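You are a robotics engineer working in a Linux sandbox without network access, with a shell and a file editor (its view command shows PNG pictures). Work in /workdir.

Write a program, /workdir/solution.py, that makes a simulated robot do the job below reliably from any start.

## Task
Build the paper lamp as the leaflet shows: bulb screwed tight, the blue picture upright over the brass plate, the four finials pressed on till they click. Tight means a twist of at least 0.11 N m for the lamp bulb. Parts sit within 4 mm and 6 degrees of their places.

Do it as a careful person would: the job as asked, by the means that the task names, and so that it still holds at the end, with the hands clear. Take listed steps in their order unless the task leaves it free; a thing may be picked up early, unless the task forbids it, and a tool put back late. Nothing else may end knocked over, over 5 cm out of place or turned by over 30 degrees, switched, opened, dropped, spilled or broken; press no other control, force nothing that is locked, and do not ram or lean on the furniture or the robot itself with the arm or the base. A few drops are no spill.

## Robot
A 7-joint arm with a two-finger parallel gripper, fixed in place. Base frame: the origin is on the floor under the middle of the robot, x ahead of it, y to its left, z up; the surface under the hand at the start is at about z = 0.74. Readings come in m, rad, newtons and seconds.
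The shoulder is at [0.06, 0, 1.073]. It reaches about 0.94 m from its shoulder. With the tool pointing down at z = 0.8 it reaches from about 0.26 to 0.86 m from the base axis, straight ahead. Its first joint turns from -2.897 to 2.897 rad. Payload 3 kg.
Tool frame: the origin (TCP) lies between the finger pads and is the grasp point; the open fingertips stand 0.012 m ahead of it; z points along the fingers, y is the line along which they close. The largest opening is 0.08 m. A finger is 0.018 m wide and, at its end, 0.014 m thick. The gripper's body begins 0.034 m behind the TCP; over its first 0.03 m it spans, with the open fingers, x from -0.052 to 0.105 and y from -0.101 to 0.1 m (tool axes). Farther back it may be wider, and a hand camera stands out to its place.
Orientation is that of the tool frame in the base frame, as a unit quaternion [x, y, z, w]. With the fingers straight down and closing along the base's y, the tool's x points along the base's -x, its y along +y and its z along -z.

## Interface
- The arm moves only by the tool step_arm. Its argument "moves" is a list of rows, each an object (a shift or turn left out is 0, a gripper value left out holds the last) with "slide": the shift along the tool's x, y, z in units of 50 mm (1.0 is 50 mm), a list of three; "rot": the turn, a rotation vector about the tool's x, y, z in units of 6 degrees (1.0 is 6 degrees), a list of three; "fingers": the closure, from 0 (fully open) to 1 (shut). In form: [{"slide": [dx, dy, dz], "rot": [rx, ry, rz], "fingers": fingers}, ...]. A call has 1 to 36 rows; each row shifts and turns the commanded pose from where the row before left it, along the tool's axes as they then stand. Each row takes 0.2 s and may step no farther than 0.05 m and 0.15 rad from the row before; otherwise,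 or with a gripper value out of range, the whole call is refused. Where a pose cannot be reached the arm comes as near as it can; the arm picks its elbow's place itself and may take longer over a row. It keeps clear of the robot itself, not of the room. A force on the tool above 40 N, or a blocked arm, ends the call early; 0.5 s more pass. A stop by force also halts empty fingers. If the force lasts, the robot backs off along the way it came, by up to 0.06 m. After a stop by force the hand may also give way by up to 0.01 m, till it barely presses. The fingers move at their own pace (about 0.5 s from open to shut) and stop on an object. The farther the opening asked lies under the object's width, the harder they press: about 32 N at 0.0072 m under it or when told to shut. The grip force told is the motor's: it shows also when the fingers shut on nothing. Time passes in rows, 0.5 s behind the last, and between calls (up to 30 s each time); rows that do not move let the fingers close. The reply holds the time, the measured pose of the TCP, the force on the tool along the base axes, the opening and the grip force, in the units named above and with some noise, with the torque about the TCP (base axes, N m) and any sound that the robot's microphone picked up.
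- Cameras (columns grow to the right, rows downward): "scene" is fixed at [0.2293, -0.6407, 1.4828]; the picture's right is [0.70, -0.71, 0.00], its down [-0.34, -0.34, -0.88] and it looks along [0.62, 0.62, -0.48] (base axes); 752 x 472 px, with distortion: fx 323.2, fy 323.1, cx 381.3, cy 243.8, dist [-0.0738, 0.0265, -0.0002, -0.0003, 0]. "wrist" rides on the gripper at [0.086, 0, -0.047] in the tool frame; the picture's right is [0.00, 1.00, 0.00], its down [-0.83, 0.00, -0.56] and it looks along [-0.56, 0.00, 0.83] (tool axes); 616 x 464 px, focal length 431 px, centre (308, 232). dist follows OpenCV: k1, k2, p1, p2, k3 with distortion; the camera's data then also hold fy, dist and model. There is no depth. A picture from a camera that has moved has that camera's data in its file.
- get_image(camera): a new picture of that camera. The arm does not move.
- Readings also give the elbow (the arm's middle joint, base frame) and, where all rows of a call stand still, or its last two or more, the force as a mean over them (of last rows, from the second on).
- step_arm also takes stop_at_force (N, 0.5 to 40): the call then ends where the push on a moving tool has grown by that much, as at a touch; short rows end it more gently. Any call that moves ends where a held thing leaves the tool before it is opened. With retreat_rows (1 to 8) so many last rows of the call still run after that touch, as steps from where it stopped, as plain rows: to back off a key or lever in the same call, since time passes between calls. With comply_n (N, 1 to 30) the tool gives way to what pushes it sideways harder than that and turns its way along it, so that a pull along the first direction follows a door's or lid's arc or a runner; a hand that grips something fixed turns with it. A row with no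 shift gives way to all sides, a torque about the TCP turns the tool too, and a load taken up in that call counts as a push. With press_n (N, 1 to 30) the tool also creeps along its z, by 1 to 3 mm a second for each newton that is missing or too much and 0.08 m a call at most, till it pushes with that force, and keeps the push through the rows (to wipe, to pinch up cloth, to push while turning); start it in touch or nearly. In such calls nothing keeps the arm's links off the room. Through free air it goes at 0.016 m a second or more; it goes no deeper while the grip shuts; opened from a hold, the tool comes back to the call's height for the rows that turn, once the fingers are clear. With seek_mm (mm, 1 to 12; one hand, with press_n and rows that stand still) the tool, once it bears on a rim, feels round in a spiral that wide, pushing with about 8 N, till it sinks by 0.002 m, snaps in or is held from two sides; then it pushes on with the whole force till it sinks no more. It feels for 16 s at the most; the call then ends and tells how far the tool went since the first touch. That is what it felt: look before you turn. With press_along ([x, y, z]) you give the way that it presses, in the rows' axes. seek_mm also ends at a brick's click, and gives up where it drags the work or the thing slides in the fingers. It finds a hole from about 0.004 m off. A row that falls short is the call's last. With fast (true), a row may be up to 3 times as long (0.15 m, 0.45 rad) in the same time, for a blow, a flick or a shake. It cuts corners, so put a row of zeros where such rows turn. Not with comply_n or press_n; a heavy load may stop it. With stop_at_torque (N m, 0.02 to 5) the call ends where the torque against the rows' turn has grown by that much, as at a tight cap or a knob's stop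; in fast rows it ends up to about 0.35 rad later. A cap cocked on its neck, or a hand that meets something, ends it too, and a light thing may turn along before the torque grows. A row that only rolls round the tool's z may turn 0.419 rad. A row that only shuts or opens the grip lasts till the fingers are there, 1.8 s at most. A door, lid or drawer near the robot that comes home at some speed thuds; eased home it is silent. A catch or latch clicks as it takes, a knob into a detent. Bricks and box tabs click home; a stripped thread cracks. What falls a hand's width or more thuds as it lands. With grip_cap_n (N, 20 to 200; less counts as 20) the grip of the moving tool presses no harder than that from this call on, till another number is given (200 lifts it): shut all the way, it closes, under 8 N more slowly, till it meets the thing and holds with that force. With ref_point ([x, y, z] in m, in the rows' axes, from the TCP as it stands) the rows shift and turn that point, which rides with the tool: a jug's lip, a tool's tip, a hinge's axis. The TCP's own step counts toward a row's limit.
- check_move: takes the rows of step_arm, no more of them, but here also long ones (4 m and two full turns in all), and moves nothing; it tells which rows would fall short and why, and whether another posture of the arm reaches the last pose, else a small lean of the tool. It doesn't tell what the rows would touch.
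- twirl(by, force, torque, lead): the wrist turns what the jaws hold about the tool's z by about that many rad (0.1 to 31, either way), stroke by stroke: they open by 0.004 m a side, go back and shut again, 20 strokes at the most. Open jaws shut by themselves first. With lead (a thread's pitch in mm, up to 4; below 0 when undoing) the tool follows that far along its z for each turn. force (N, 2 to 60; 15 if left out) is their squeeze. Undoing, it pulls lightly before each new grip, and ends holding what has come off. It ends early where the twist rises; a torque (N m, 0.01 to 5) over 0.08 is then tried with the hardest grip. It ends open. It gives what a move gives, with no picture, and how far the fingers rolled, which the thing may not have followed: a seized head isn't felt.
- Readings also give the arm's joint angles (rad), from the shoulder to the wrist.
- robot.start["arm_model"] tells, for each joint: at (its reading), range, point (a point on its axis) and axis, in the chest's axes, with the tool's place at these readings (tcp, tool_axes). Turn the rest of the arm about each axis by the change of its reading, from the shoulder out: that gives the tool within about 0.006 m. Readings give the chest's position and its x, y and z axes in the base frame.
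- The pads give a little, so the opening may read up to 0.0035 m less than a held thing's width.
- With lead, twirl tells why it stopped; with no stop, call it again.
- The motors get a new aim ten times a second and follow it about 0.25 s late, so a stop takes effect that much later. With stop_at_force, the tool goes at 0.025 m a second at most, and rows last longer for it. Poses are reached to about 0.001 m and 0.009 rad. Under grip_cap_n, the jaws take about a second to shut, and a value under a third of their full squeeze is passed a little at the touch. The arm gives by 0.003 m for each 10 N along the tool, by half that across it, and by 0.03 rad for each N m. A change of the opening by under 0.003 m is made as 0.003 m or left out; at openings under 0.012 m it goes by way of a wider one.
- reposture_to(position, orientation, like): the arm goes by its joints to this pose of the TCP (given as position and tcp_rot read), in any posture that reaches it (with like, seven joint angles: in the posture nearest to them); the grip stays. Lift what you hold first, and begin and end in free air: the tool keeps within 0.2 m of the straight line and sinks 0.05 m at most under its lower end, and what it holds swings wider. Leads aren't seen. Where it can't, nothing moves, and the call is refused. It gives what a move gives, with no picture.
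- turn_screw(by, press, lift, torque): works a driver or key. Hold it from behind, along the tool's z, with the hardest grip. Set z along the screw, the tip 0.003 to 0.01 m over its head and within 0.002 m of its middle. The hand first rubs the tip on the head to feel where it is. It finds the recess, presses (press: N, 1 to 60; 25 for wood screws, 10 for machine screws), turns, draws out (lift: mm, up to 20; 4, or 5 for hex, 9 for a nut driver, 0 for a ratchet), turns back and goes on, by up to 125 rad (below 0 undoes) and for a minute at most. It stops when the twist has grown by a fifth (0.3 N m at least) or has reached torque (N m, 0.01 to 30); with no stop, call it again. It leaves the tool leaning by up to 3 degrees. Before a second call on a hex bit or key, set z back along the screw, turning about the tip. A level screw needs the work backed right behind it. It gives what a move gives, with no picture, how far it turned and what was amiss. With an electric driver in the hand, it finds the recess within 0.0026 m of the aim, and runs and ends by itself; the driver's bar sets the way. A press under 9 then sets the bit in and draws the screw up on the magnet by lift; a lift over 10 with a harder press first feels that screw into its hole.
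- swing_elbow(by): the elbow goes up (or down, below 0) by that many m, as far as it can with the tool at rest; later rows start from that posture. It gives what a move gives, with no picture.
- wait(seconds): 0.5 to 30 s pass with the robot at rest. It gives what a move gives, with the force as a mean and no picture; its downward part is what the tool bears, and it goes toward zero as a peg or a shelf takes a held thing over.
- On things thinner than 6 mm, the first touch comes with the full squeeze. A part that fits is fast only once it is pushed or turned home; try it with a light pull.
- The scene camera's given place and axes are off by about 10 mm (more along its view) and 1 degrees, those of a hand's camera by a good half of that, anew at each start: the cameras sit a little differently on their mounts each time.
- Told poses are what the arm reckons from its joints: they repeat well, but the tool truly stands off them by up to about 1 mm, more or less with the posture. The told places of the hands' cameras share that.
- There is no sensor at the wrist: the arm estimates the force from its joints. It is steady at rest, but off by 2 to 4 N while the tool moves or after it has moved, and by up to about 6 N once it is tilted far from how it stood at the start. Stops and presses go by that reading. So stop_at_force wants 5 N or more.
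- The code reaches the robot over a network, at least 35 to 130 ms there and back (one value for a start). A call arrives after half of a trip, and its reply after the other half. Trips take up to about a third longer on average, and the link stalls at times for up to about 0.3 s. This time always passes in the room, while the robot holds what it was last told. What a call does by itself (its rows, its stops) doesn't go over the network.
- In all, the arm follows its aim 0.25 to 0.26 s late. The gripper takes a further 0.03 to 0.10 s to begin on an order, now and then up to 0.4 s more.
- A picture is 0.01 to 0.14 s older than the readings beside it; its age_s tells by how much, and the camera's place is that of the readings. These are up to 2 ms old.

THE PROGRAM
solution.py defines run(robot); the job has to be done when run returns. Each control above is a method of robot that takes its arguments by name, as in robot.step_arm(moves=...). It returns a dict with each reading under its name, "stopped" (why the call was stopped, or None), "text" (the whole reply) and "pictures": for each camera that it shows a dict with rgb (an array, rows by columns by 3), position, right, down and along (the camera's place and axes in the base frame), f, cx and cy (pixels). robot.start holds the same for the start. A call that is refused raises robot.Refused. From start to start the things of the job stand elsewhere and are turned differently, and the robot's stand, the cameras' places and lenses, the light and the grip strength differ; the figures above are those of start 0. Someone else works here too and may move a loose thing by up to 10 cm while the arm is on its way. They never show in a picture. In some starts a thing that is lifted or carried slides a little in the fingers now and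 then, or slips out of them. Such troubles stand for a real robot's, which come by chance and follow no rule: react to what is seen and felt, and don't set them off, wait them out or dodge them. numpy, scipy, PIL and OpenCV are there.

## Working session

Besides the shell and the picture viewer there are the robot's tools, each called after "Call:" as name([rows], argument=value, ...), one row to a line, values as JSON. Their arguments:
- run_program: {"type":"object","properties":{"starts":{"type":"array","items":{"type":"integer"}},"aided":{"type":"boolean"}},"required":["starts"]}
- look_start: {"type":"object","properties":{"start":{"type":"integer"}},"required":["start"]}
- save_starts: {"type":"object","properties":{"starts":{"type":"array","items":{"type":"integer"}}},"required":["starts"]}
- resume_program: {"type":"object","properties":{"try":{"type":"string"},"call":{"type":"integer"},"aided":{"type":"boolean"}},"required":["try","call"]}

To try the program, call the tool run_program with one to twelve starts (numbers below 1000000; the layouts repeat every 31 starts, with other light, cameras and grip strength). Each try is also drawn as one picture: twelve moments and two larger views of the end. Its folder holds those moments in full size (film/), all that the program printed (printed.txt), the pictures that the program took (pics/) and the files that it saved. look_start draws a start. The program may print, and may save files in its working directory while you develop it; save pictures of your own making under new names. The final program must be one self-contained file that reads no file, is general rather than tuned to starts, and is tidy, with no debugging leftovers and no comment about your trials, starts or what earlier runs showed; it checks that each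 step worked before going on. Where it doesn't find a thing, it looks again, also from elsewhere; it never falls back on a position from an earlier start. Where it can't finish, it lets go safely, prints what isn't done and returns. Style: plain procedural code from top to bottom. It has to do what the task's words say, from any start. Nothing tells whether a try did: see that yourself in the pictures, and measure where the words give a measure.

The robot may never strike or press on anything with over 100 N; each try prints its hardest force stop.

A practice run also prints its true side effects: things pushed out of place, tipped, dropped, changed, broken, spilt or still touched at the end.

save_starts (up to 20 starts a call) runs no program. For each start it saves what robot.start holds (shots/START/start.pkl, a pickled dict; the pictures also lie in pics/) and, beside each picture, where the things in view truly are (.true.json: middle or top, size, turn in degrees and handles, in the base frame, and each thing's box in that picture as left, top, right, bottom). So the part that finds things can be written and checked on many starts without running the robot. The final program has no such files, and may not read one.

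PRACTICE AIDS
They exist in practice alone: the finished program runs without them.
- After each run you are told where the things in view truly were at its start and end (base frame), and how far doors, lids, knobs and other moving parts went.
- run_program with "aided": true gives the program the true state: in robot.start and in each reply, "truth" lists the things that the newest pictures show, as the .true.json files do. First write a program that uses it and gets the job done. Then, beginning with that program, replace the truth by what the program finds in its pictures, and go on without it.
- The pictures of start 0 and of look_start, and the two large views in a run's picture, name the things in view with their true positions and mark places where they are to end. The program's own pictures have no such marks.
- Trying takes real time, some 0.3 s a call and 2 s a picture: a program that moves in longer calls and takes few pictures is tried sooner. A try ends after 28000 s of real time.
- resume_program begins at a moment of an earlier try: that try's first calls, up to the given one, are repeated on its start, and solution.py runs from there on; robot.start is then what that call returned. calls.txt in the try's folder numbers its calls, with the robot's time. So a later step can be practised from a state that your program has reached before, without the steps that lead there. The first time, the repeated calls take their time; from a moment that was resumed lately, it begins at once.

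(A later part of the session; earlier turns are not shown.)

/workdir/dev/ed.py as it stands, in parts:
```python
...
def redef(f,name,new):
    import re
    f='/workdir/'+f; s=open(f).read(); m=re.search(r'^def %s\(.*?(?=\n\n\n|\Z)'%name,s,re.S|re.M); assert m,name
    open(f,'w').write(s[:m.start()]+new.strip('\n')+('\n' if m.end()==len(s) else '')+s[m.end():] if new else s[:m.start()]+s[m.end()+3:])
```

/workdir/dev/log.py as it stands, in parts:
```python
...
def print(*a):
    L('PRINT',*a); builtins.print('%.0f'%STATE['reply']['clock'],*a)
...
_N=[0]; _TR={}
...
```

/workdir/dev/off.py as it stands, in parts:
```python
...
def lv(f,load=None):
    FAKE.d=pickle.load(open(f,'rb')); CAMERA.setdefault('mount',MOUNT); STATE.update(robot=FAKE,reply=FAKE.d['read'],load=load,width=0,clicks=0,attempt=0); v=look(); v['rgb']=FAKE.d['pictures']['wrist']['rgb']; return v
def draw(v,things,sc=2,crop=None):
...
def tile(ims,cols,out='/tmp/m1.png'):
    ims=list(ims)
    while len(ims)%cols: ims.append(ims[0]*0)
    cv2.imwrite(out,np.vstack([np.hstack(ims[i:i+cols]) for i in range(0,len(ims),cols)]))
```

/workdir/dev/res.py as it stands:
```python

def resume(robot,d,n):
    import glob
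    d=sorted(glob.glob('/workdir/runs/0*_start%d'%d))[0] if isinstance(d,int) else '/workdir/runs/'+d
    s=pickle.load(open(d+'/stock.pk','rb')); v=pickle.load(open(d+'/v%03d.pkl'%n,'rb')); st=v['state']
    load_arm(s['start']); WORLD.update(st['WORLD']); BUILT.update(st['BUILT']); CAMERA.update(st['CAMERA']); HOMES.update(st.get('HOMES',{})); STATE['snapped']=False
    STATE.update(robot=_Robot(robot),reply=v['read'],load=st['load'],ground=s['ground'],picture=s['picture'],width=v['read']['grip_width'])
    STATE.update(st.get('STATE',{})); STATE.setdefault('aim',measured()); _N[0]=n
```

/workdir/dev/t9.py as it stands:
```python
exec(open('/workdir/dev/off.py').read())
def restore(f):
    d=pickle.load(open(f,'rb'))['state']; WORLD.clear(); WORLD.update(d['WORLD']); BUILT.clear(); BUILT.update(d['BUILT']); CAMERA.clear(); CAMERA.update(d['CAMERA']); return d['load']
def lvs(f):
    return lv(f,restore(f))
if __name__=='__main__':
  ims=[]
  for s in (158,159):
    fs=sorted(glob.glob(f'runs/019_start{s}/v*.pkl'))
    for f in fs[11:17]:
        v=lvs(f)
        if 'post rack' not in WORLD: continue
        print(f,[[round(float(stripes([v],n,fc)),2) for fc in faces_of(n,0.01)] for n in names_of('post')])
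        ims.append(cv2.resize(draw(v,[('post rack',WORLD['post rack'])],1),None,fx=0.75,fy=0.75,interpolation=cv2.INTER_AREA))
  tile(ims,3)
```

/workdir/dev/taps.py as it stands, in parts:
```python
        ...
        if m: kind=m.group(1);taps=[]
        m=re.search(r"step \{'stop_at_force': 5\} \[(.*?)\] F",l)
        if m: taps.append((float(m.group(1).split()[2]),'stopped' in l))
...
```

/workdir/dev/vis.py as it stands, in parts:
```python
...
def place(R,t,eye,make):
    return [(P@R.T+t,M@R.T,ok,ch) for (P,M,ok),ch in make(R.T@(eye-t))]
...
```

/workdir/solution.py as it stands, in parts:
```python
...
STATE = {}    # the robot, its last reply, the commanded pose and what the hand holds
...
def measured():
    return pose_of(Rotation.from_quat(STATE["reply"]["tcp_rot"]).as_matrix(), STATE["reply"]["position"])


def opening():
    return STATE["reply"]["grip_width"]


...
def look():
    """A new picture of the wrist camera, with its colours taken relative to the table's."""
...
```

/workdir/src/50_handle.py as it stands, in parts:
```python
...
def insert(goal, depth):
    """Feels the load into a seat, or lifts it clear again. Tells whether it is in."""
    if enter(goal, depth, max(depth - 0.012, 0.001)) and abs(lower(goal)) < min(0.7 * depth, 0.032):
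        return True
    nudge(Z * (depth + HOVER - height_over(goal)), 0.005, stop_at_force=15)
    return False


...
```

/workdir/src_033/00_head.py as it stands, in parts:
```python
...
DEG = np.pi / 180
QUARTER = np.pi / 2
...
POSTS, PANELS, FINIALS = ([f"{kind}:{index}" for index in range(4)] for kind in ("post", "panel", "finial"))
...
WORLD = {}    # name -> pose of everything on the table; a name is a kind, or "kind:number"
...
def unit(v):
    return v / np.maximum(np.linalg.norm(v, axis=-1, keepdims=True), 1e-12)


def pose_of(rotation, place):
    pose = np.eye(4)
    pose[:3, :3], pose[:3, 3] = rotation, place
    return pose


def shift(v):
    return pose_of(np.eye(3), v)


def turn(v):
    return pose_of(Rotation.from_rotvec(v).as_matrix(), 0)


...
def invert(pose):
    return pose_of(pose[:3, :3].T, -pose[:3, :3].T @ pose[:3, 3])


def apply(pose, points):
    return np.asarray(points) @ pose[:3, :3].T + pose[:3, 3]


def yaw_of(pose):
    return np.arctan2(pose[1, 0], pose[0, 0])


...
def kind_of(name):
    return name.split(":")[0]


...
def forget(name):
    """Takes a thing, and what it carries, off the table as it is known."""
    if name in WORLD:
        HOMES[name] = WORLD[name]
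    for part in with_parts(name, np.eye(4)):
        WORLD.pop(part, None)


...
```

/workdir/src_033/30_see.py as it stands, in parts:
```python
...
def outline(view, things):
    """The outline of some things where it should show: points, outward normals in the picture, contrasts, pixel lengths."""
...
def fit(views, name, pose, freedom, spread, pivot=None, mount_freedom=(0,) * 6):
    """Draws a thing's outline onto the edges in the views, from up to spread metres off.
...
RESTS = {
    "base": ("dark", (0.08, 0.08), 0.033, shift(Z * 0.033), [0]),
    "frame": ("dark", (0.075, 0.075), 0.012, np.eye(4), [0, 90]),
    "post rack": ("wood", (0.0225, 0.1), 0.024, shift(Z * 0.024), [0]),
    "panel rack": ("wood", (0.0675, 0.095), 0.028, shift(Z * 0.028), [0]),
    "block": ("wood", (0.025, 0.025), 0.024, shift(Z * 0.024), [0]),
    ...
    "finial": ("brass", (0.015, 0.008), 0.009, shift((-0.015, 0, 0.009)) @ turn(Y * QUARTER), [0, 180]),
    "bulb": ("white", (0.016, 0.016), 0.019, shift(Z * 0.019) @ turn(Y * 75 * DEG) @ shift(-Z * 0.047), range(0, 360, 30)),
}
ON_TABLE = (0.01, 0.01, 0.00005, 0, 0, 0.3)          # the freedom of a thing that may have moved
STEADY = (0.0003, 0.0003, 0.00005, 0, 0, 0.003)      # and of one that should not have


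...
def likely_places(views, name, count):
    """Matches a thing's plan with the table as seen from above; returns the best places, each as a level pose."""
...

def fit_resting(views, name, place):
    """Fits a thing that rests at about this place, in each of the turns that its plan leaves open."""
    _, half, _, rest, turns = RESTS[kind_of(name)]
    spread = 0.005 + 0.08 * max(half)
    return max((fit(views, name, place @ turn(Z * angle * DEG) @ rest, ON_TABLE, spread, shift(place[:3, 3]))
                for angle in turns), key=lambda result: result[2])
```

View /workdir/runs/035_start526/film.png

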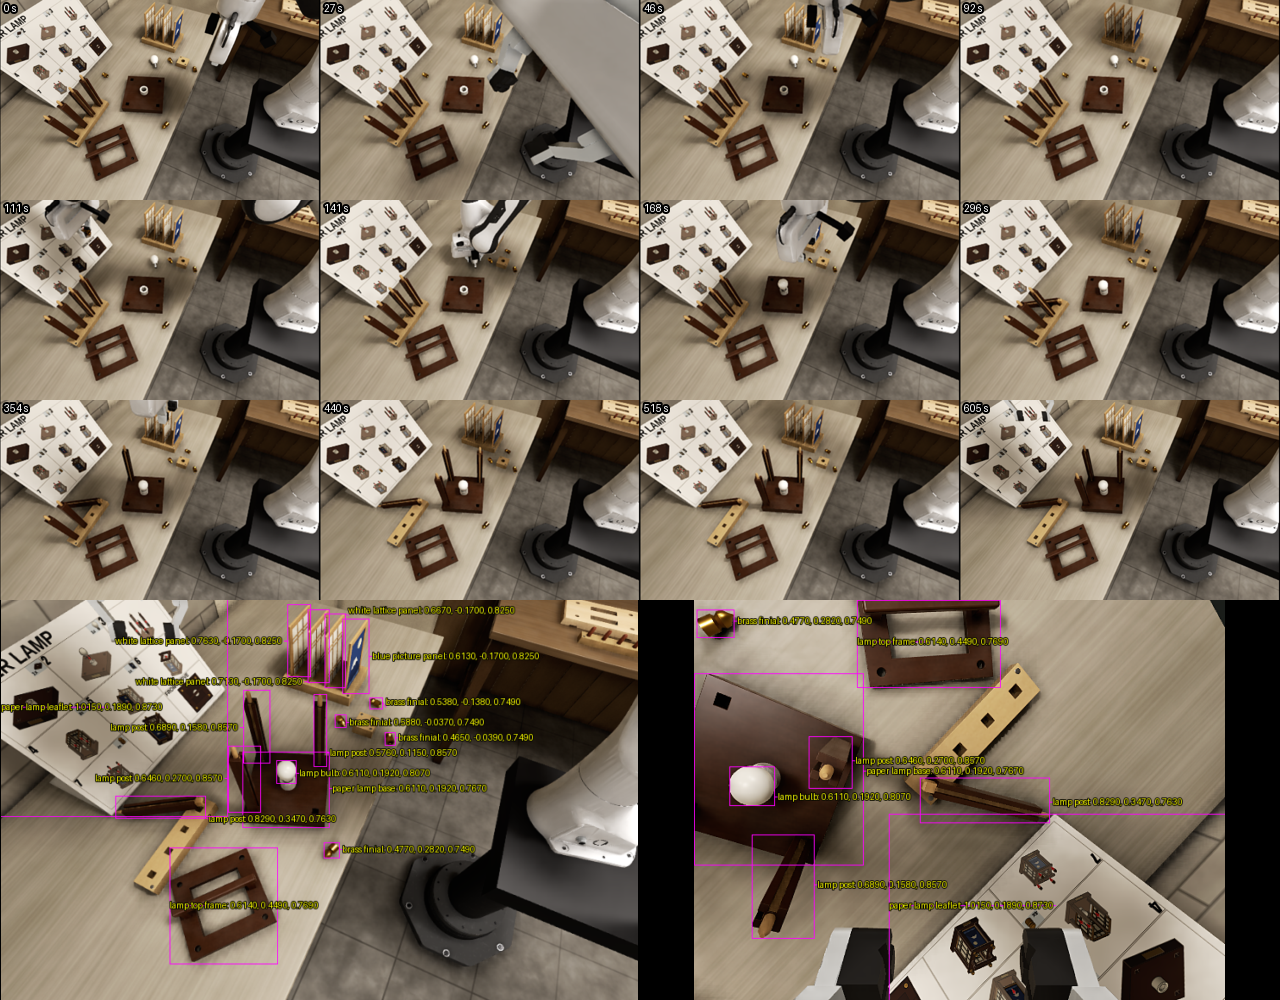

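```bash
cd /workdir && ls -d runs/0[1-3]*_start* | wc -l; grep -H "slipped\|has slid\|shifted in" runs/0*/printed.txt | sed 's/runs\///; s/\/printed.txt//' | awk '{print}' | cut -c1-110; cat dev/slip.py | head -30
```

```text
155
020_start172:138 Trouble: the base slipped out of the fingers.
020_start173:164 Trouble: the bulb slipped out of the fingers.
020_start173:373 Trouble: the post slipped out of the fingers.
024_start181:745 Trouble: the finial slipped out of the fingers.
024_start181:880 Trouble: the finial slipped out of the fingers.
024_start186:287 Trouble: the post slipped out of the fingers.
024_start186:788 Trouble: the finial slipped out of the fingers.
025_start219:552 Trouble: the panel slipped out of the fingers.
025_start223:432 Trouble: the post slipped out of the fingers.
025_start232:791 Trouble: the finial slipped out of the fingers.
029_start313:155 Trouble: the base slipped out of the fingers.
029_start315:874 Trouble: the finial slipped out of the fingers.
029_start327:212 Trouble: the bulb slipped out of the fingers.
030_start353:645 Trouble: the panel slipped out of the fingers.
031_start420:943 Trouble: the finial slipped out of the fingers.
031_start420:1060 Trouble: the finial slipped out of the fingers.
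031_start430:640 Trouble: the panel has slid in the fingers.
031_start431:605 Trouble: the finial slipped out of the fingers.
032_start493:671 Trouble: the finial slipped out of the fingers.
033_start483:184 Trouble: the base slipped out of the fingers.
033_start484:794 Trouble: the finial slipped out of the fingers.
035_start514:146 Trouble: the finial slipped out of the fingers.
035_start519:498 Trouble: the panel has slid in the fingers.
035_start526:286 Trouble: the post slipped out of the fingers.
exec(open('/workdir/dev/off.py').read())
np.set_printoptions(precision=1)
KIND={'paper lamp base':'base','lamp post':'post','white lattice panel':'panel','blue picture panel':'panel','lamp top frame':'frame','lamp bulb':'bulb','brass finial':'finial'}
MID={'base':-0.006,'post':0.0835,'panel':0.079,'frame':0.029,'bulb':0.033,'finial':0.016}
first=True
for d in sorted(glob.glob(sys.argv[1])):
    out=[];last=None
    for f in sorted(glob.glob(d+'/v*.pkl')):
        r=pickle.load(open(f,'rb')); ld=r['state']['load']
        if not ld: last=None; continue
        T=r['truth']; T=T['things'] if isinstance(T,dict) else T; k=kind_of(ld[0]); T=[t for t in T if KIND.get(t['name'])==k]
        
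        if not T: continue
        tool=camera_pose(r['pictures']['wrist'])@invert(r['state']['CAMERA']['mount'])
        if last is None or nm!=ld[0]: nm=ld[0]; last=ld[1]; out.append('| '+ld[0][:2]); ref=None
        m=apply(tool@last,Z*MID[k]); t=min(T,key=lambda t:np.linalg.norm(m-t['centre']))
        e=(apply(invert(tool),t['centre'])-apply(last,Z*MID[k]))*1000
        out.append('%.0f,%.0f,%.0f'%tuple(e) if np.abs(e).max()>2 else '.')
    print(d[-3:],' '.join(out).replace('-0,','0,'))
```

```bash
cd /workdir && for x in "020_start173 373" "024_start186 287" "025_start223 432" "025_start219 552" "030_start353 645"; do set -- $x; echo "== $1"; awk -v a=$(($2-14)) -v b=$(($2+2)) '$1>=a && $1<=b' runs/$1/log.txt | sed "s/stopped in row \([0-9]*\): the force on the tool changed.*/STOP\1/; s/'stop_at_force'/saf/; s/  */ /g" | cut -c1-150; tail -n +1 runs/$1/printed.txt | cut -c1-100 | tail -4; done
```

```text
== 020_start173
 360.9 lower rest 0.0
 360.9 #179 step [574.8 211. 928.1] F [-0. -1. 0.] g 35.7 
 361.8 #180 step [574.8 210.9 987.9] F [-1. 0. -1.] g 35.7 
 363.2 TAKE post:1 at [700.34 465.18 763.15] lean 15 w 0.036000000000000004
 363.2 #181 step [574.8 210.9 988.1] F [-1. -0. -0.] g 35.7 
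 365.2 #182 repo [701. 447. 986.] F [-0. 0. 0.] g 35.7 
 367.5 #183 step [700.8 456.6 952. ] F [1. 1. 0.] g 35.7 
 368.5 #184 step {saf: 10} [701. 465.4 918. ] F [ 0. 0. -0.] g 35.7 
 370.6 #185 step [700.9 465.4 917.8] F [0. 0. 0.] g 19.8 
 371.6 #186 step [700.5 465.6 958.1] F [ 0. 1. -1.] g 7.0 
 373.4 PRINT Trouble: the post slipped out of the fingers.
 373.4 #187 step [700.5 465.6 958. ] F [ 0. 1. -1.] g 80.0 
 374.5 #188 repo [ 442.2 187.8 1210.3] F [ 1. -2. -1.] g 80.0 
454 Trouble: a part is not to be seen.
478 Trouble: a part is not to be seen.
502 Trouble: a part is not to be seen.
502 Not done.
== 024_start186
 273.9 #119 step [604.7 -13.5 919.7] F [-1. 0. -2.] g 36.4 
 274.7 #120 repo [700.1 265.2 989.2] F [ 1. -1. 1.] g 36.4 
 279.8 #122 picture
 279.8 follow post:2 True [(0.95, 262)] est-true [ 0.73 -0.61 0.45] dyaw -0.1 tilt est 0.0 true 0
 279.8 #123 step [700.6 264.8 954. ] F [ 0. 0. -0.] g 36.4 
 280.8 #124 step {saf: 10} [700.3 264.2 919.2] F [-0. -1. 0.] g 36.4 
 282.9 #125 step [700.4 264.2 919. ] F [-0. -0. 0.] g 19.4 
 284.1 #126 step [700.5 264.7 958.6] F [-1. 0. -1.] g 6.8 
 285.6 #127 step [700.5 264.7 958.8] F [-1. -0. 0.] g 36.0 
 286.6 PRINT Trouble: the post slipped out of the fingers.
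 286.6 #128 repo [ 442. 189.1 1211. ] F [-1. -0. -0.] g 36.0 
287 Trouble: the post slipped out of the fingers.
788 Trouble: the finial slipped out of the fingers.
929 Not seen in place: ['panel:0']
== 025_start223
 419.6 #188 picture
 419.6 follow base True [(0.86, 1008)] est-true [0.81 0.03 0.05] dyaw -0.0 tilt est 0.0 true 0
 419.6 sits post:0 True (0.92, 117)
 419.6 TAKE post:1 at [750.15 365.17 763.97] lean 0 skew 0 w 36
 419.6 #189 step [ 634.6 -31.3 1134.8] F [-0. -1. -1.] g 35.7 
 421.4 #190 repo [750.3 365.5 989.2] F [-0. -2. -1.] g 35.7 
 424.8 #192 picture
 424.8 follow post:1 True [(0.93, 347)] est-true [0.07 0.14 0.47] dyaw 0.0 tilt est 0.0 true 0
 424.8 #193 step [750.2 365.4 954.4] F [-0. -2. 0.] g 35.7 
 426.0 #194 step {saf: 10} [750.2 365.3 918.8] F [-0. -1. -1.] g 35.7 
 428.0 #195 step [750.2 365.4 918.9] F [-0. -0. -1.] g 19.7 
 429.0 #196 step [750.2 365.4 959.2] F [ 0. -2. -0.] g 0.0 ['stopped in row 5: the held thing left the tool; the commanded pose is now t']
 430.7 #197 step [750.1 365.4 959.1] F [-0. -1. -1.] g 36.0 
 431.7 PRINT Trouble: the post slipped out of the fingers.
 431.7 #198 repo [ 443. 186.7 1210.1] F [-1. -0. -1.] g 36.0 
432 Trouble: the post slipped out of the fingers.
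930 The lamp is built.
== 025_start219
 538.7 #275 repo [ 714.6 -270.3 967.9] F [ 0. -0. 0.] g 30.4 
 541.0 #276 step [ 715. -270.2 933.3] F [-1. 0. -0.] g 30.4 
 542.0 #277 step {saf: 10} [ 715.2 -270.2 897.9] F [-1. 0. -0.] g 30.4 
 544.2 #278 step [ 715.2 -270.2 897.9] F [-1. 0. -0.] g 4.4 
 545.2 #279 step [ 714.8 -270. 938. ] F [ 2. -0. -2.] g 4.0 
 546.8 #280 step [ 714.5 -270.2 1159.7] F [-1. 1. -2.] g 4.0 
 549.2 #281 repo [ 643.6 -41.2 1167.8] F [-1. 3. 1.] g 0.0 ['heard: thud', 'stopped: the held thing left the tool; the commanded pose is now the measu
 551.3 #282 step [ 644.3 -44.9 1166.9] F [-0. -0. -1.] g 30.0 
 552.3 PRINT Trouble: the panel slipped out of the fingers.
 552.3 #283 repo [ 470.9 99.2 1211.3] F [ 1. 1. -1.] g 30.0 
748 Trouble: the fingers did not get hold of the panel.
787 Trouble: the fingers did not get hold of the panel.
825 Trouble: the fingers did not get hold of the panel.
828 Not done: the panel 0 is not in place; the panel 2 is not in place; the frame is not in place; t
== 030_start353
 632.0 #327 step [ 515.9 -219.2 924.3] F [-0. -2. -0.] g 29.4 
 633.0 #328 step {saf: 10} [ 515.6 -218.9 888.4] F [-1. -1. 1.] g 29.4 
 635.2 #329 step [ 515.6 -218.9 888.5] F [-1. -1. 2.] g 4.6 
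 636.2 #330 step [ 515.4 -219.6 929.1] F [-0. -1. 1.] g 4.1 
 637.8 #331 step [ 515.1 -219.3 1159.7] F [ 0. 0. -0.] g 3.8 
 640.3 #332 repo [ 594.2 10.3 1159.6] F [ 0. -1. 4.] g 3.8 
 643.1 #333 step [ 593.7 10. 1107.6] F [ 1. -1. 1.] g 0.0 ['heard: thud', 'stopped in row 2: the held thing left the tool; the commanded pose is now t
 644.3 #334 step [ 593.8 10.2 1107.4] F [ 1. -1. 1.] g 30.0 
 645.3 PRINT Trouble: the panel slipped out of the fingers.
 645.3 #335 repo [ 443. 188. 1210.9] F [ 0. -0. 2.] g 30.0 
748 Trouble: a part is not to be seen.
780 Trouble: a part is not to be seen.
813 Trouble: a part is not to be seen.
816 Not done: the panel 0 is not in place; the frame is not in place; the finial 0 is not in place; 
```

```bash
cd /workdir && sed -n 108,114p runs/035_start526/calls.txt; cat > /tmp/x.py <<'E'

def run(robot):
    resume(robot,'035_start526',106)
    STATE['reply']=robot.start; STATE['aim']=measured(); _N[0]=111
    v=look()
    for t in _TR['now']:
        if 'post' in t['name']: print(t)
    print(measured(),opening())
E
cat src/*.py dev/log.py dev/res.py /tmp/x.py > solution.py
```

```text
108 278.5 s step_arm
109 279.4 s step_arm
110 281.0 s step_arm
111 282.2 s step_arm
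112 284.5 s step_arm
113 285.5 s step_arm
114 288.8 s reposture_to
```

Call:
resume_program(try="035_start526", call=111, aided=true)

```text
start 526: the program ran to its end; ended at 284 s after 2 calls; force stops 0; side effects: an post4 is still touched; picture: runs/036_start526/film.png
truly, at the start (base frame, m): paper lamp base middle [0.611, 0.192, 0.767], turned 21.0 degrees; lamp post middle [0.75, 0.465, 0.847], turned 0.0 degrees; lamp post middle [0.75, 0.415, 0.847], turned -90.0 degrees; lamp post middle [0.75, 0.365, 0.847], turned 90.0 degrees; lamp post middle [0.75, 0.315, 0.847], turned 180.0 degrees; white lattice panel middle [0.763, -0.17, 0.825], turned -90.0 degrees; white lattice panel middle [0.713, -0.17, 0.825], turned -90.0 degrees; white lattice panel middle [0.667, -0.17, 0.825], turned -90.0 degrees; blue picture panel middle [0.613, -0.17, 0.825], turned -90.0 degrees; lamp top frame middle [0.614, 0.449, 0.769], turned 51.0 degrees; lamp bulb middle [0.654, 0.006, 0.755], turned 78.0 degrees; brass finial middle [0.831, 0.171, 0.749], turned -7.0 degrees; brass finial middle [0.465, -0.039, 0.749], turned -60.0 degrees; brass finial middle [0.477, 0.282, 0.749], turned 71.0 degrees; brass finial middle [0.588, -0.037, 0.749], turned 143.0 degrees
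truly, at the end (base frame, m): paper lamp base middle [0.611, 0.192, 0.767], turned 21.0 degrees; lamp post middle [0.75, 0.465, 0.847], turned 0.0 degrees; lamp post middle [0.75, 0.415, 0.847], turned -90.0 degrees; lamp post middle [0.75, 0.365, 0.847], turned 90.0 degrees; lamp post middle [0.749, 0.317, 0.873], turned 177.0 degrees; white lattice panel middle [0.763, -0.17, 0.825], turned -90.0 degrees; white lattice panel middle [0.713, -0.17, 0.825], turned -90.0 degrees; white lattice panel middle [0.667, -0.17, 0.825], turned -90.0 degrees; blue picture panel middle [0.613, -0.17, 0.825], turned -90.0 degrees; lamp top frame middle [0.614, 0.449, 0.769], turned 51.0 degrees; lamp bulb middle [0.611, 0.192, 0.807], turned 91.0 degrees; brass finial middle [0.538, -0.138, 0.749], turned 75.0 degrees; brass finial middle [0.465, -0.039, 0.749], turned -60.0 degrees; brass finial middle [0.477, 0.282, 0.749], turned 71.0 degrees; brass finial middle [0.588, -0.037, 0.749], turned 143.0 degrees; paper lamp leaflet middle [1.014, 0.189, 0.873], turned -91.0 degrees
284 {'name': 'lamp post', 'centre': [0.75, 0.465, 0.847], 'size': [0.02, 0.02, 0.199], 'yaw': 0.0, 'tilt': 0, 'foot_top_z': [0.748, 0.947]}
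284 {'name': 'lamp post', 'centre': [0.75, 0.415, 0.847], 'size': [0.02, 0.02, 0.199], 'yaw': -90.0, 'tilt': 0, 'foot_top_z': [0.748, 0.947]}
284 {'name': 'lamp post', 'centre': [0.75, 0.365, 0.847], 'size': [0.02, 0.02, 0.199], 'yaw': 90.0, 'tilt': 0, 'foot_top_z': [0.748, 0.947]}
284 {'name': 'lamp post', 'centre': [0.749, 0.317, 0.873], 'size': [0.02, 0.02, 0.199], 'yaw': 177.0, 'tilt': 2, 'foot_top_z': [0.773, 0.973]}
284 [[-0.   -1.    0.01  0.75]
 [-1.    0.   -0.    0.31]
 [-0.   -0.01 -1.    0.98]
 [ 0.    0.    0.    1.  ]] 0.0062
```

```bash
cd /workdir && ls runs/036_start526/ runs/036_start526/pics; python3 - <<'E'
import cv2,glob
f=sorted(glob.glob('/workdir/runs/036_start526/pics/*wrist*.png'))[-1]
im=cv2.imread(f); cv2.imwrite('/tmp/m1.png',cv2.resize(im,None,fx=2,fy=2,interpolation=cv2.INTER_CUBIC))
E
```

```text
runs/036_start526/:
calls.txt
film
film.png
log.txt
pics
printed.txt
solution.py
v113.pkl

runs/036_start526/pics:
138_wrist.json
138_wrist.png
```

View /tmp/m1.png

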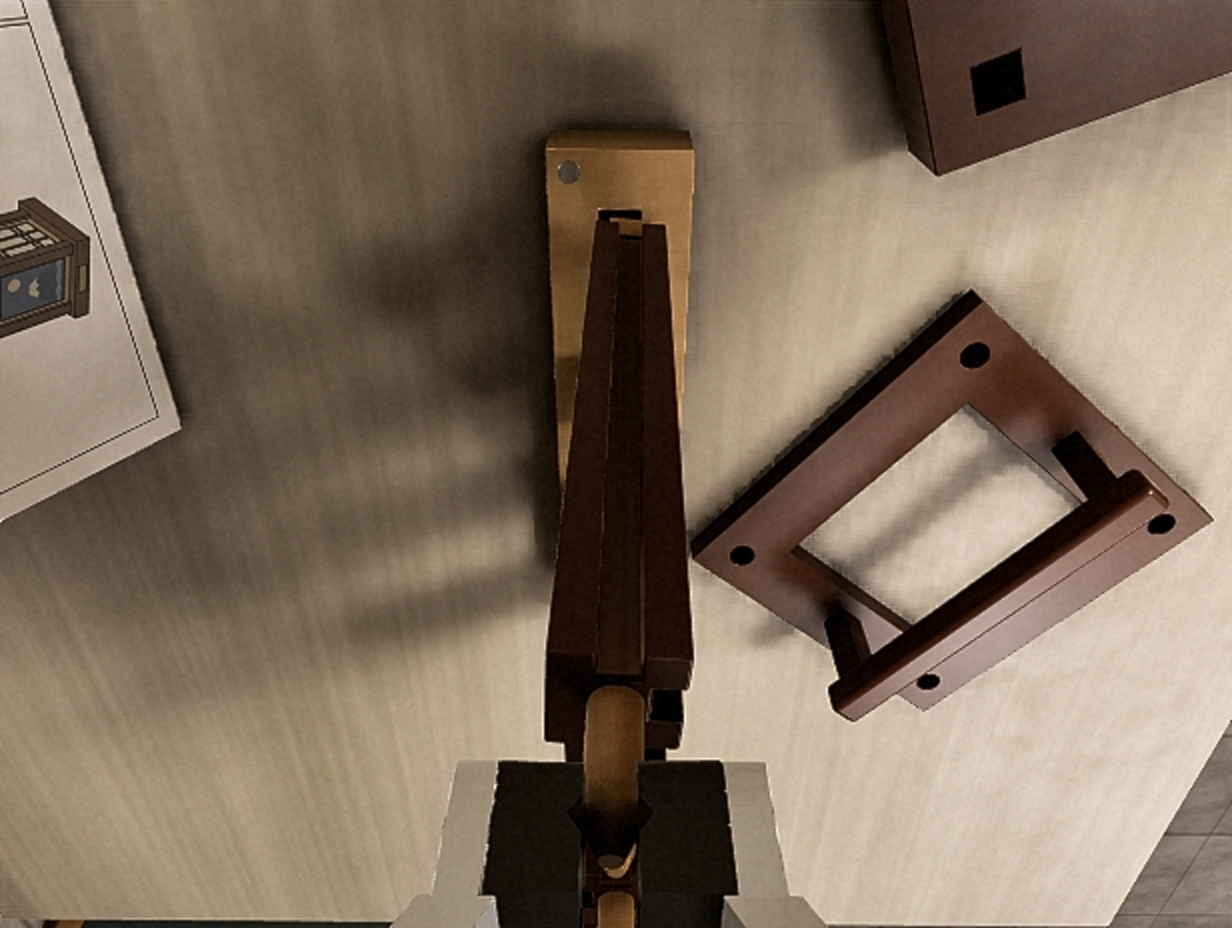

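```bash
cd /workdir && cat > dev/hang.py <<'E'
__name__='x'
exec(open('/workdir/dev/t9.py').read())
np.set_printoptions(precision=2)
v0=lvs('/workdir/runs/035_start526/v106.pkl'); home=WORLD['post:0']; forget('post:0')
v=lv('/workdir/runs/036_start526/v113.pkl',('post:0',np.eye(4)))
tool=v['tool']
for sp in (0.006,0.01):
  for s in np.arange(0.018,0.043,0.003):
    pose=home.copy(); pose[:3,3]=tool[:3,3]-Z*(0.152+s); v['load']=('post:0',invert(tool)@pose)
    p,sh,ln=fit([v],'post:0',pose,(0.001,0.0003,0.002,0.03,0.03,0.05),sp,tool@shift(Z*0.01))
    print(sp,'%.0f'%(s*1000),'%.2f %d'%(sh,ln),apply(p,Z*0.0835)*1000,apply(p,-Z*0.016)*1000,'tilt %.1f yaw %.1f'%(np.arccos(p[2,2])/DEG,(yaw_of(p)-yaw_of(home))/DEG))
cv2.imwrite('/tmp/m1.png',draw(v,[('post:0',p)]))
E
python3 dev/hang.py
```

```text
0.006 18 0.71 257 [749.65 311.16 890.56] [747.5  307.3  791.16] tilt 2.5 yaw -359.7
0.006 21 0.72 258 [749.64 311.56 887.52] [747.57 308.18 788.1 ] tilt 2.3 yaw -0.3
0.006 24 0.72 258 [749.59 311.94 884.66] [747.54 309.2  785.22] tilt 2.0 yaw -0.2
0.006 27 0.72 276 [749.36 310.49 880.39] [747.12 306.52 780.99] tilt 2.6 yaw -359.4
0.006 30 0.84 340 [749.49 311.23 876.43] [747.5  307.99 777.  ] tilt 2.2 yaw -0.8
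0.006 33 0.91 357 [749.57 311.63 874.83] [747.71 308.59 775.39] tilt 2.0 yaw -1.6
0.006 36 0.88 361 [749.52 311.94 872.81] [747.65 309.35 773.36] tilt 1.8 yaw -1.4
0.006 39 0.85 344 [749.46 312.25 870.99] [747.58 309.99 771.54] tilt 1.7 yaw -1.1
0.006 42 0.82 333 [749.37 312.7  867.64] [747.48 311.07 768.17] tilt 1.4 yaw -0.7
0.01 18 0.70 252 [749.69 311.19 890.49] [747.6  307.27 791.09] tilt 2.6 yaw -0.1
0.01 21 0.77 270 [749.74 312.89 887.88] [747.82 310.95 788.42] tilt 1.6 yaw -1.0
0.01 24 0.71 257 [749.64 310.24 884.37] [747.58 305.32 785.01] tilt 3.1 yaw -0.8
0.01 27 0.72 286 [749.28 310.42 881.11] [747.   306.22 781.73] tilt 2.8 yaw -358.9
0.01 30 0.84 339 [749.49 311.25 876.54] [747.49 308.   777.11] tilt 2.2 yaw -0.9
0.01 33 0.91 358 [749.57 311.65 874.84] [747.72 308.62 775.4 ] tilt 2.0 yaw -1.6
0.01 36 0.89 366 [749.55 311.97 872.86] [747.72 309.34 773.42] tilt 1.8 yaw -1.7
0.01 39 0.85 344 [749.46 312.26 871.12] [747.59 309.99 771.66] tilt 1.7 yaw -1.1
0.01 42 0.84 346 [749.41 312.68 868.42] [747.53 310.88 768.95] tilt 1.5 yaw -0.9
```

```bash
cd /workdir && cat >> dev/hang.py <<'E'
pose=home.copy(); pose[:3,3]=tool[:3,3]-Z*(0.152+0.036)
p1=fit([v],'post:0',pose,(0.001,0.0003,0.002,0.03,0.03,0.05),0.006,tool@shift(Z*0.01))[0]
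ax=unit(np.array([0.7504,0.3149,0.967])-[0.749,0.317,0.873]); R=Rotation.from_rotvec(np.cross(Z,ax)).as_matrix()@turn(Z*-2*DEG)[:3,:3]@home[:3,:3]
p2=pose_of(R,np.array([0.749,0.317,0.873])-ax*0.0835)
print(tool[:3,3], WORLD['post rack'][:3,3],home[:3,3])
tile([draw(v,[('post:0',q)],3)[300:1392,700:1200] for q in (p1,p2)],2)
E
python3 dev/hang.py | tail -1
```

```text
[0.75 0.31 0.98] [0.75 0.39 0.76] [0.75 0.31 0.76]
```

View /tmp/m1.png

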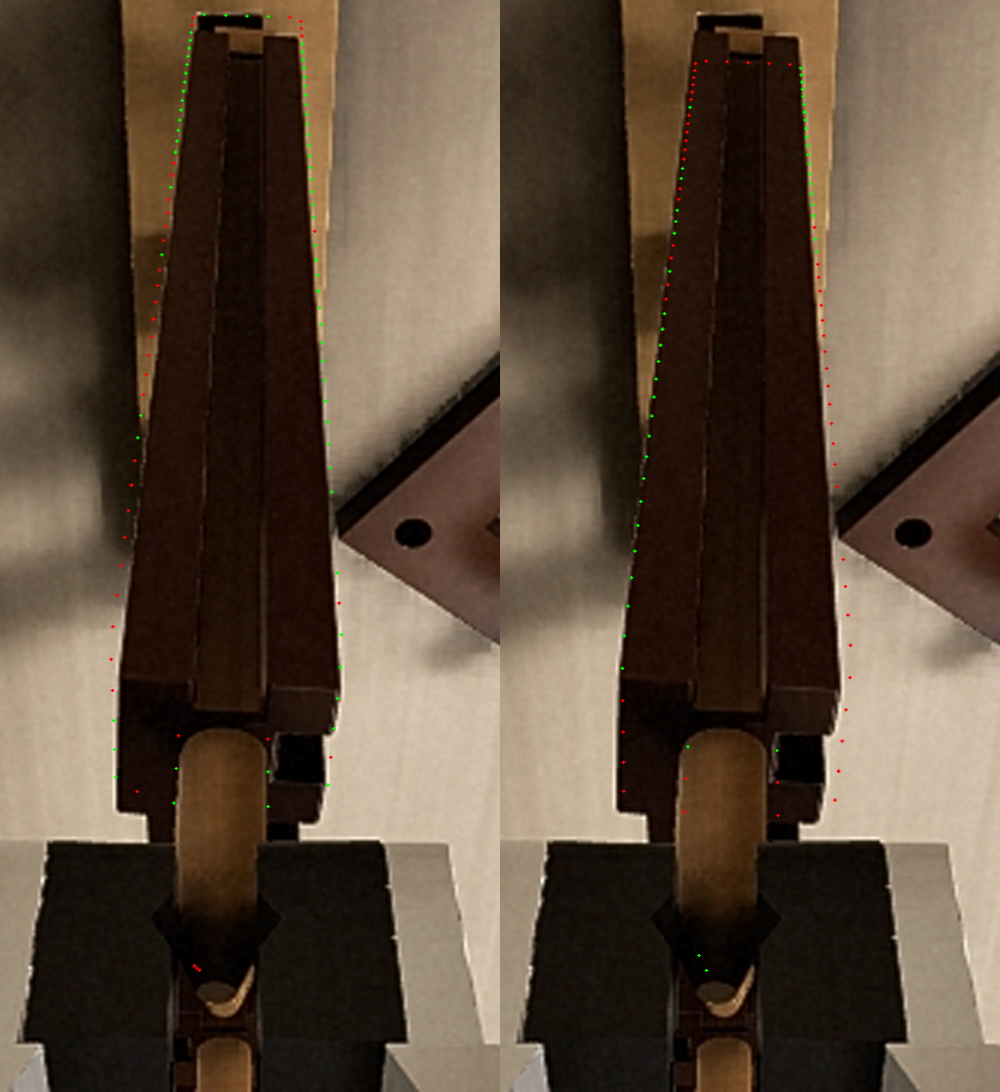

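```bash
cd /workdir && python3 - <<'E'
import sys
sys.path.insert(0,'/workdir/dev'); from ed import *
sub('src/30_see.py','''    "bulb": ("white", (0.016, 0.016),''','''    "post": ("dark", (0.08, 0.01), 0.02, shift((-0.08, 0, 0.016)) @ turn(Y * QUARTER), [0, 180]),
    "bulb": ("white", (0.016, 0.016),''')
sub('src/30_see.py','''STEADY = (0.0003, 0.0003, 0.00005, 0, 0, 0.003)      # and of one that should not have
''','''STEADY = (0.0003, 0.0003, 0.00005, 0, 0, 0.003)      # of one that should not have
PROPPED = (0.01, 0.01, 0.01, 0.1, 0.1, 0.3)          # and of a fallen post, whose end may lie on something
''')
redef('src/30_see.py','fit_resting','''def fit_resting(views, name, place):
    """Fits a thing that rests at about this place, in each of the turns that its plan leaves open."""
    _, half, _, rest, turns = RESTS[kind_of(name)]
    spread, freedom = 0.005 + 0.08 * max(half), PROPPED if name in POSTS else ON_TABLE
    return max((fit(views, name, place @ turn(Z * angle * DEG) @ rest, freedom, spread, shift(place[:3, 3]))
                for angle in turns), key=lambda result: result[2])
''')
E
cat > dev/ly.py <<'E'
__name__='x'
exec(open('/workdir/dev/t9.py').read())
np.set_printoptions(precision=2)
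d,name=sys.argv[1:3]; ns=list(map(int,sys.argv[3:]))
views=[lvs(f'/workdir/runs/{d}/v{n:03d}.pkl') for n in ns]
forget(name); t=time.time()
places=likely_places(views,name,10)
for pl in places[:5]:
    p,sh,ln=fit_resting(views,name,pl)
    print(pl[:2,3]*1000,'%.0f'%(yaw_of(pl)/DEG),'-> %.2f %d'%(sh,ln),apply(p,Z*0.0835)*1000,'axis',p[:3,2],'roll %.1f'%(np.arcsin(p[2,1])/DEG),'%.1fs'%(time.time()-t))
    if pl is places[0]: best=p
v=sorted(views,key=lambda v:-outline(v,{name:best})[3].sum())[:4]
tile([draw(w,[(name,best)],3,(apply(best,Z*0.08),300)) for w in v],2)
E
python3 dev/ly.py 035_start526 post:0 116 119 122 125 128 131 134 137;  grep -n "picture" runs/035_start526/log.txt | tail -18 | tr '\n' ' '
```

```text
[834. 348.] 26 -> 0.76 872 [829.15 346.58 762.79] axis [ 0.88  0.45 -0.17] roll 3.7 0.6s
[ 394. -416.] 64 -> 0.51 150 [ 394.69 -410.29  756.2 ] axis [-0.46 -0.89  0.03] roll -7.7 0.8s
[ 450. -532.] 0 -> 0.47 121 [ 454.63 -538.65  752.93] axis [ 1.    0.01 -0.04] roll 0.2 0.9s
[ 486. -532.] 0 -> 0.46 160 [ 482.61 -538.87  749.3 ] axis [ 1.   -0.01 -0.02] roll -0.5 1.0s
[ 510. -596.] 95 -> 0.36 54 [ 504.56 -606.29  760.86] axis [-0.   -1.   -0.02] roll -0.0 1.2s
300: 526.5   #278 picture 308: 533.2   #281 picture 312: 540.9   #284 picture 314: 544.1   #287 picture 316: 547.7   #290 picture 318: 551.4   #293 picture 320: 554.6   #296 picture 322: 558.2   #299 picture 324: 562.0   #302 picture 332: 568.1   #305 picture 336: 572.8   #308 picture 338: 576.8   #311 picture 340: 580.4   #314 picture 342: 583.8   #317 picture 344: 587.9   #320 picture 346: 591.2   #323 picture 348: 594.3   #326 picture 356: 602.2   #329 picture 
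```

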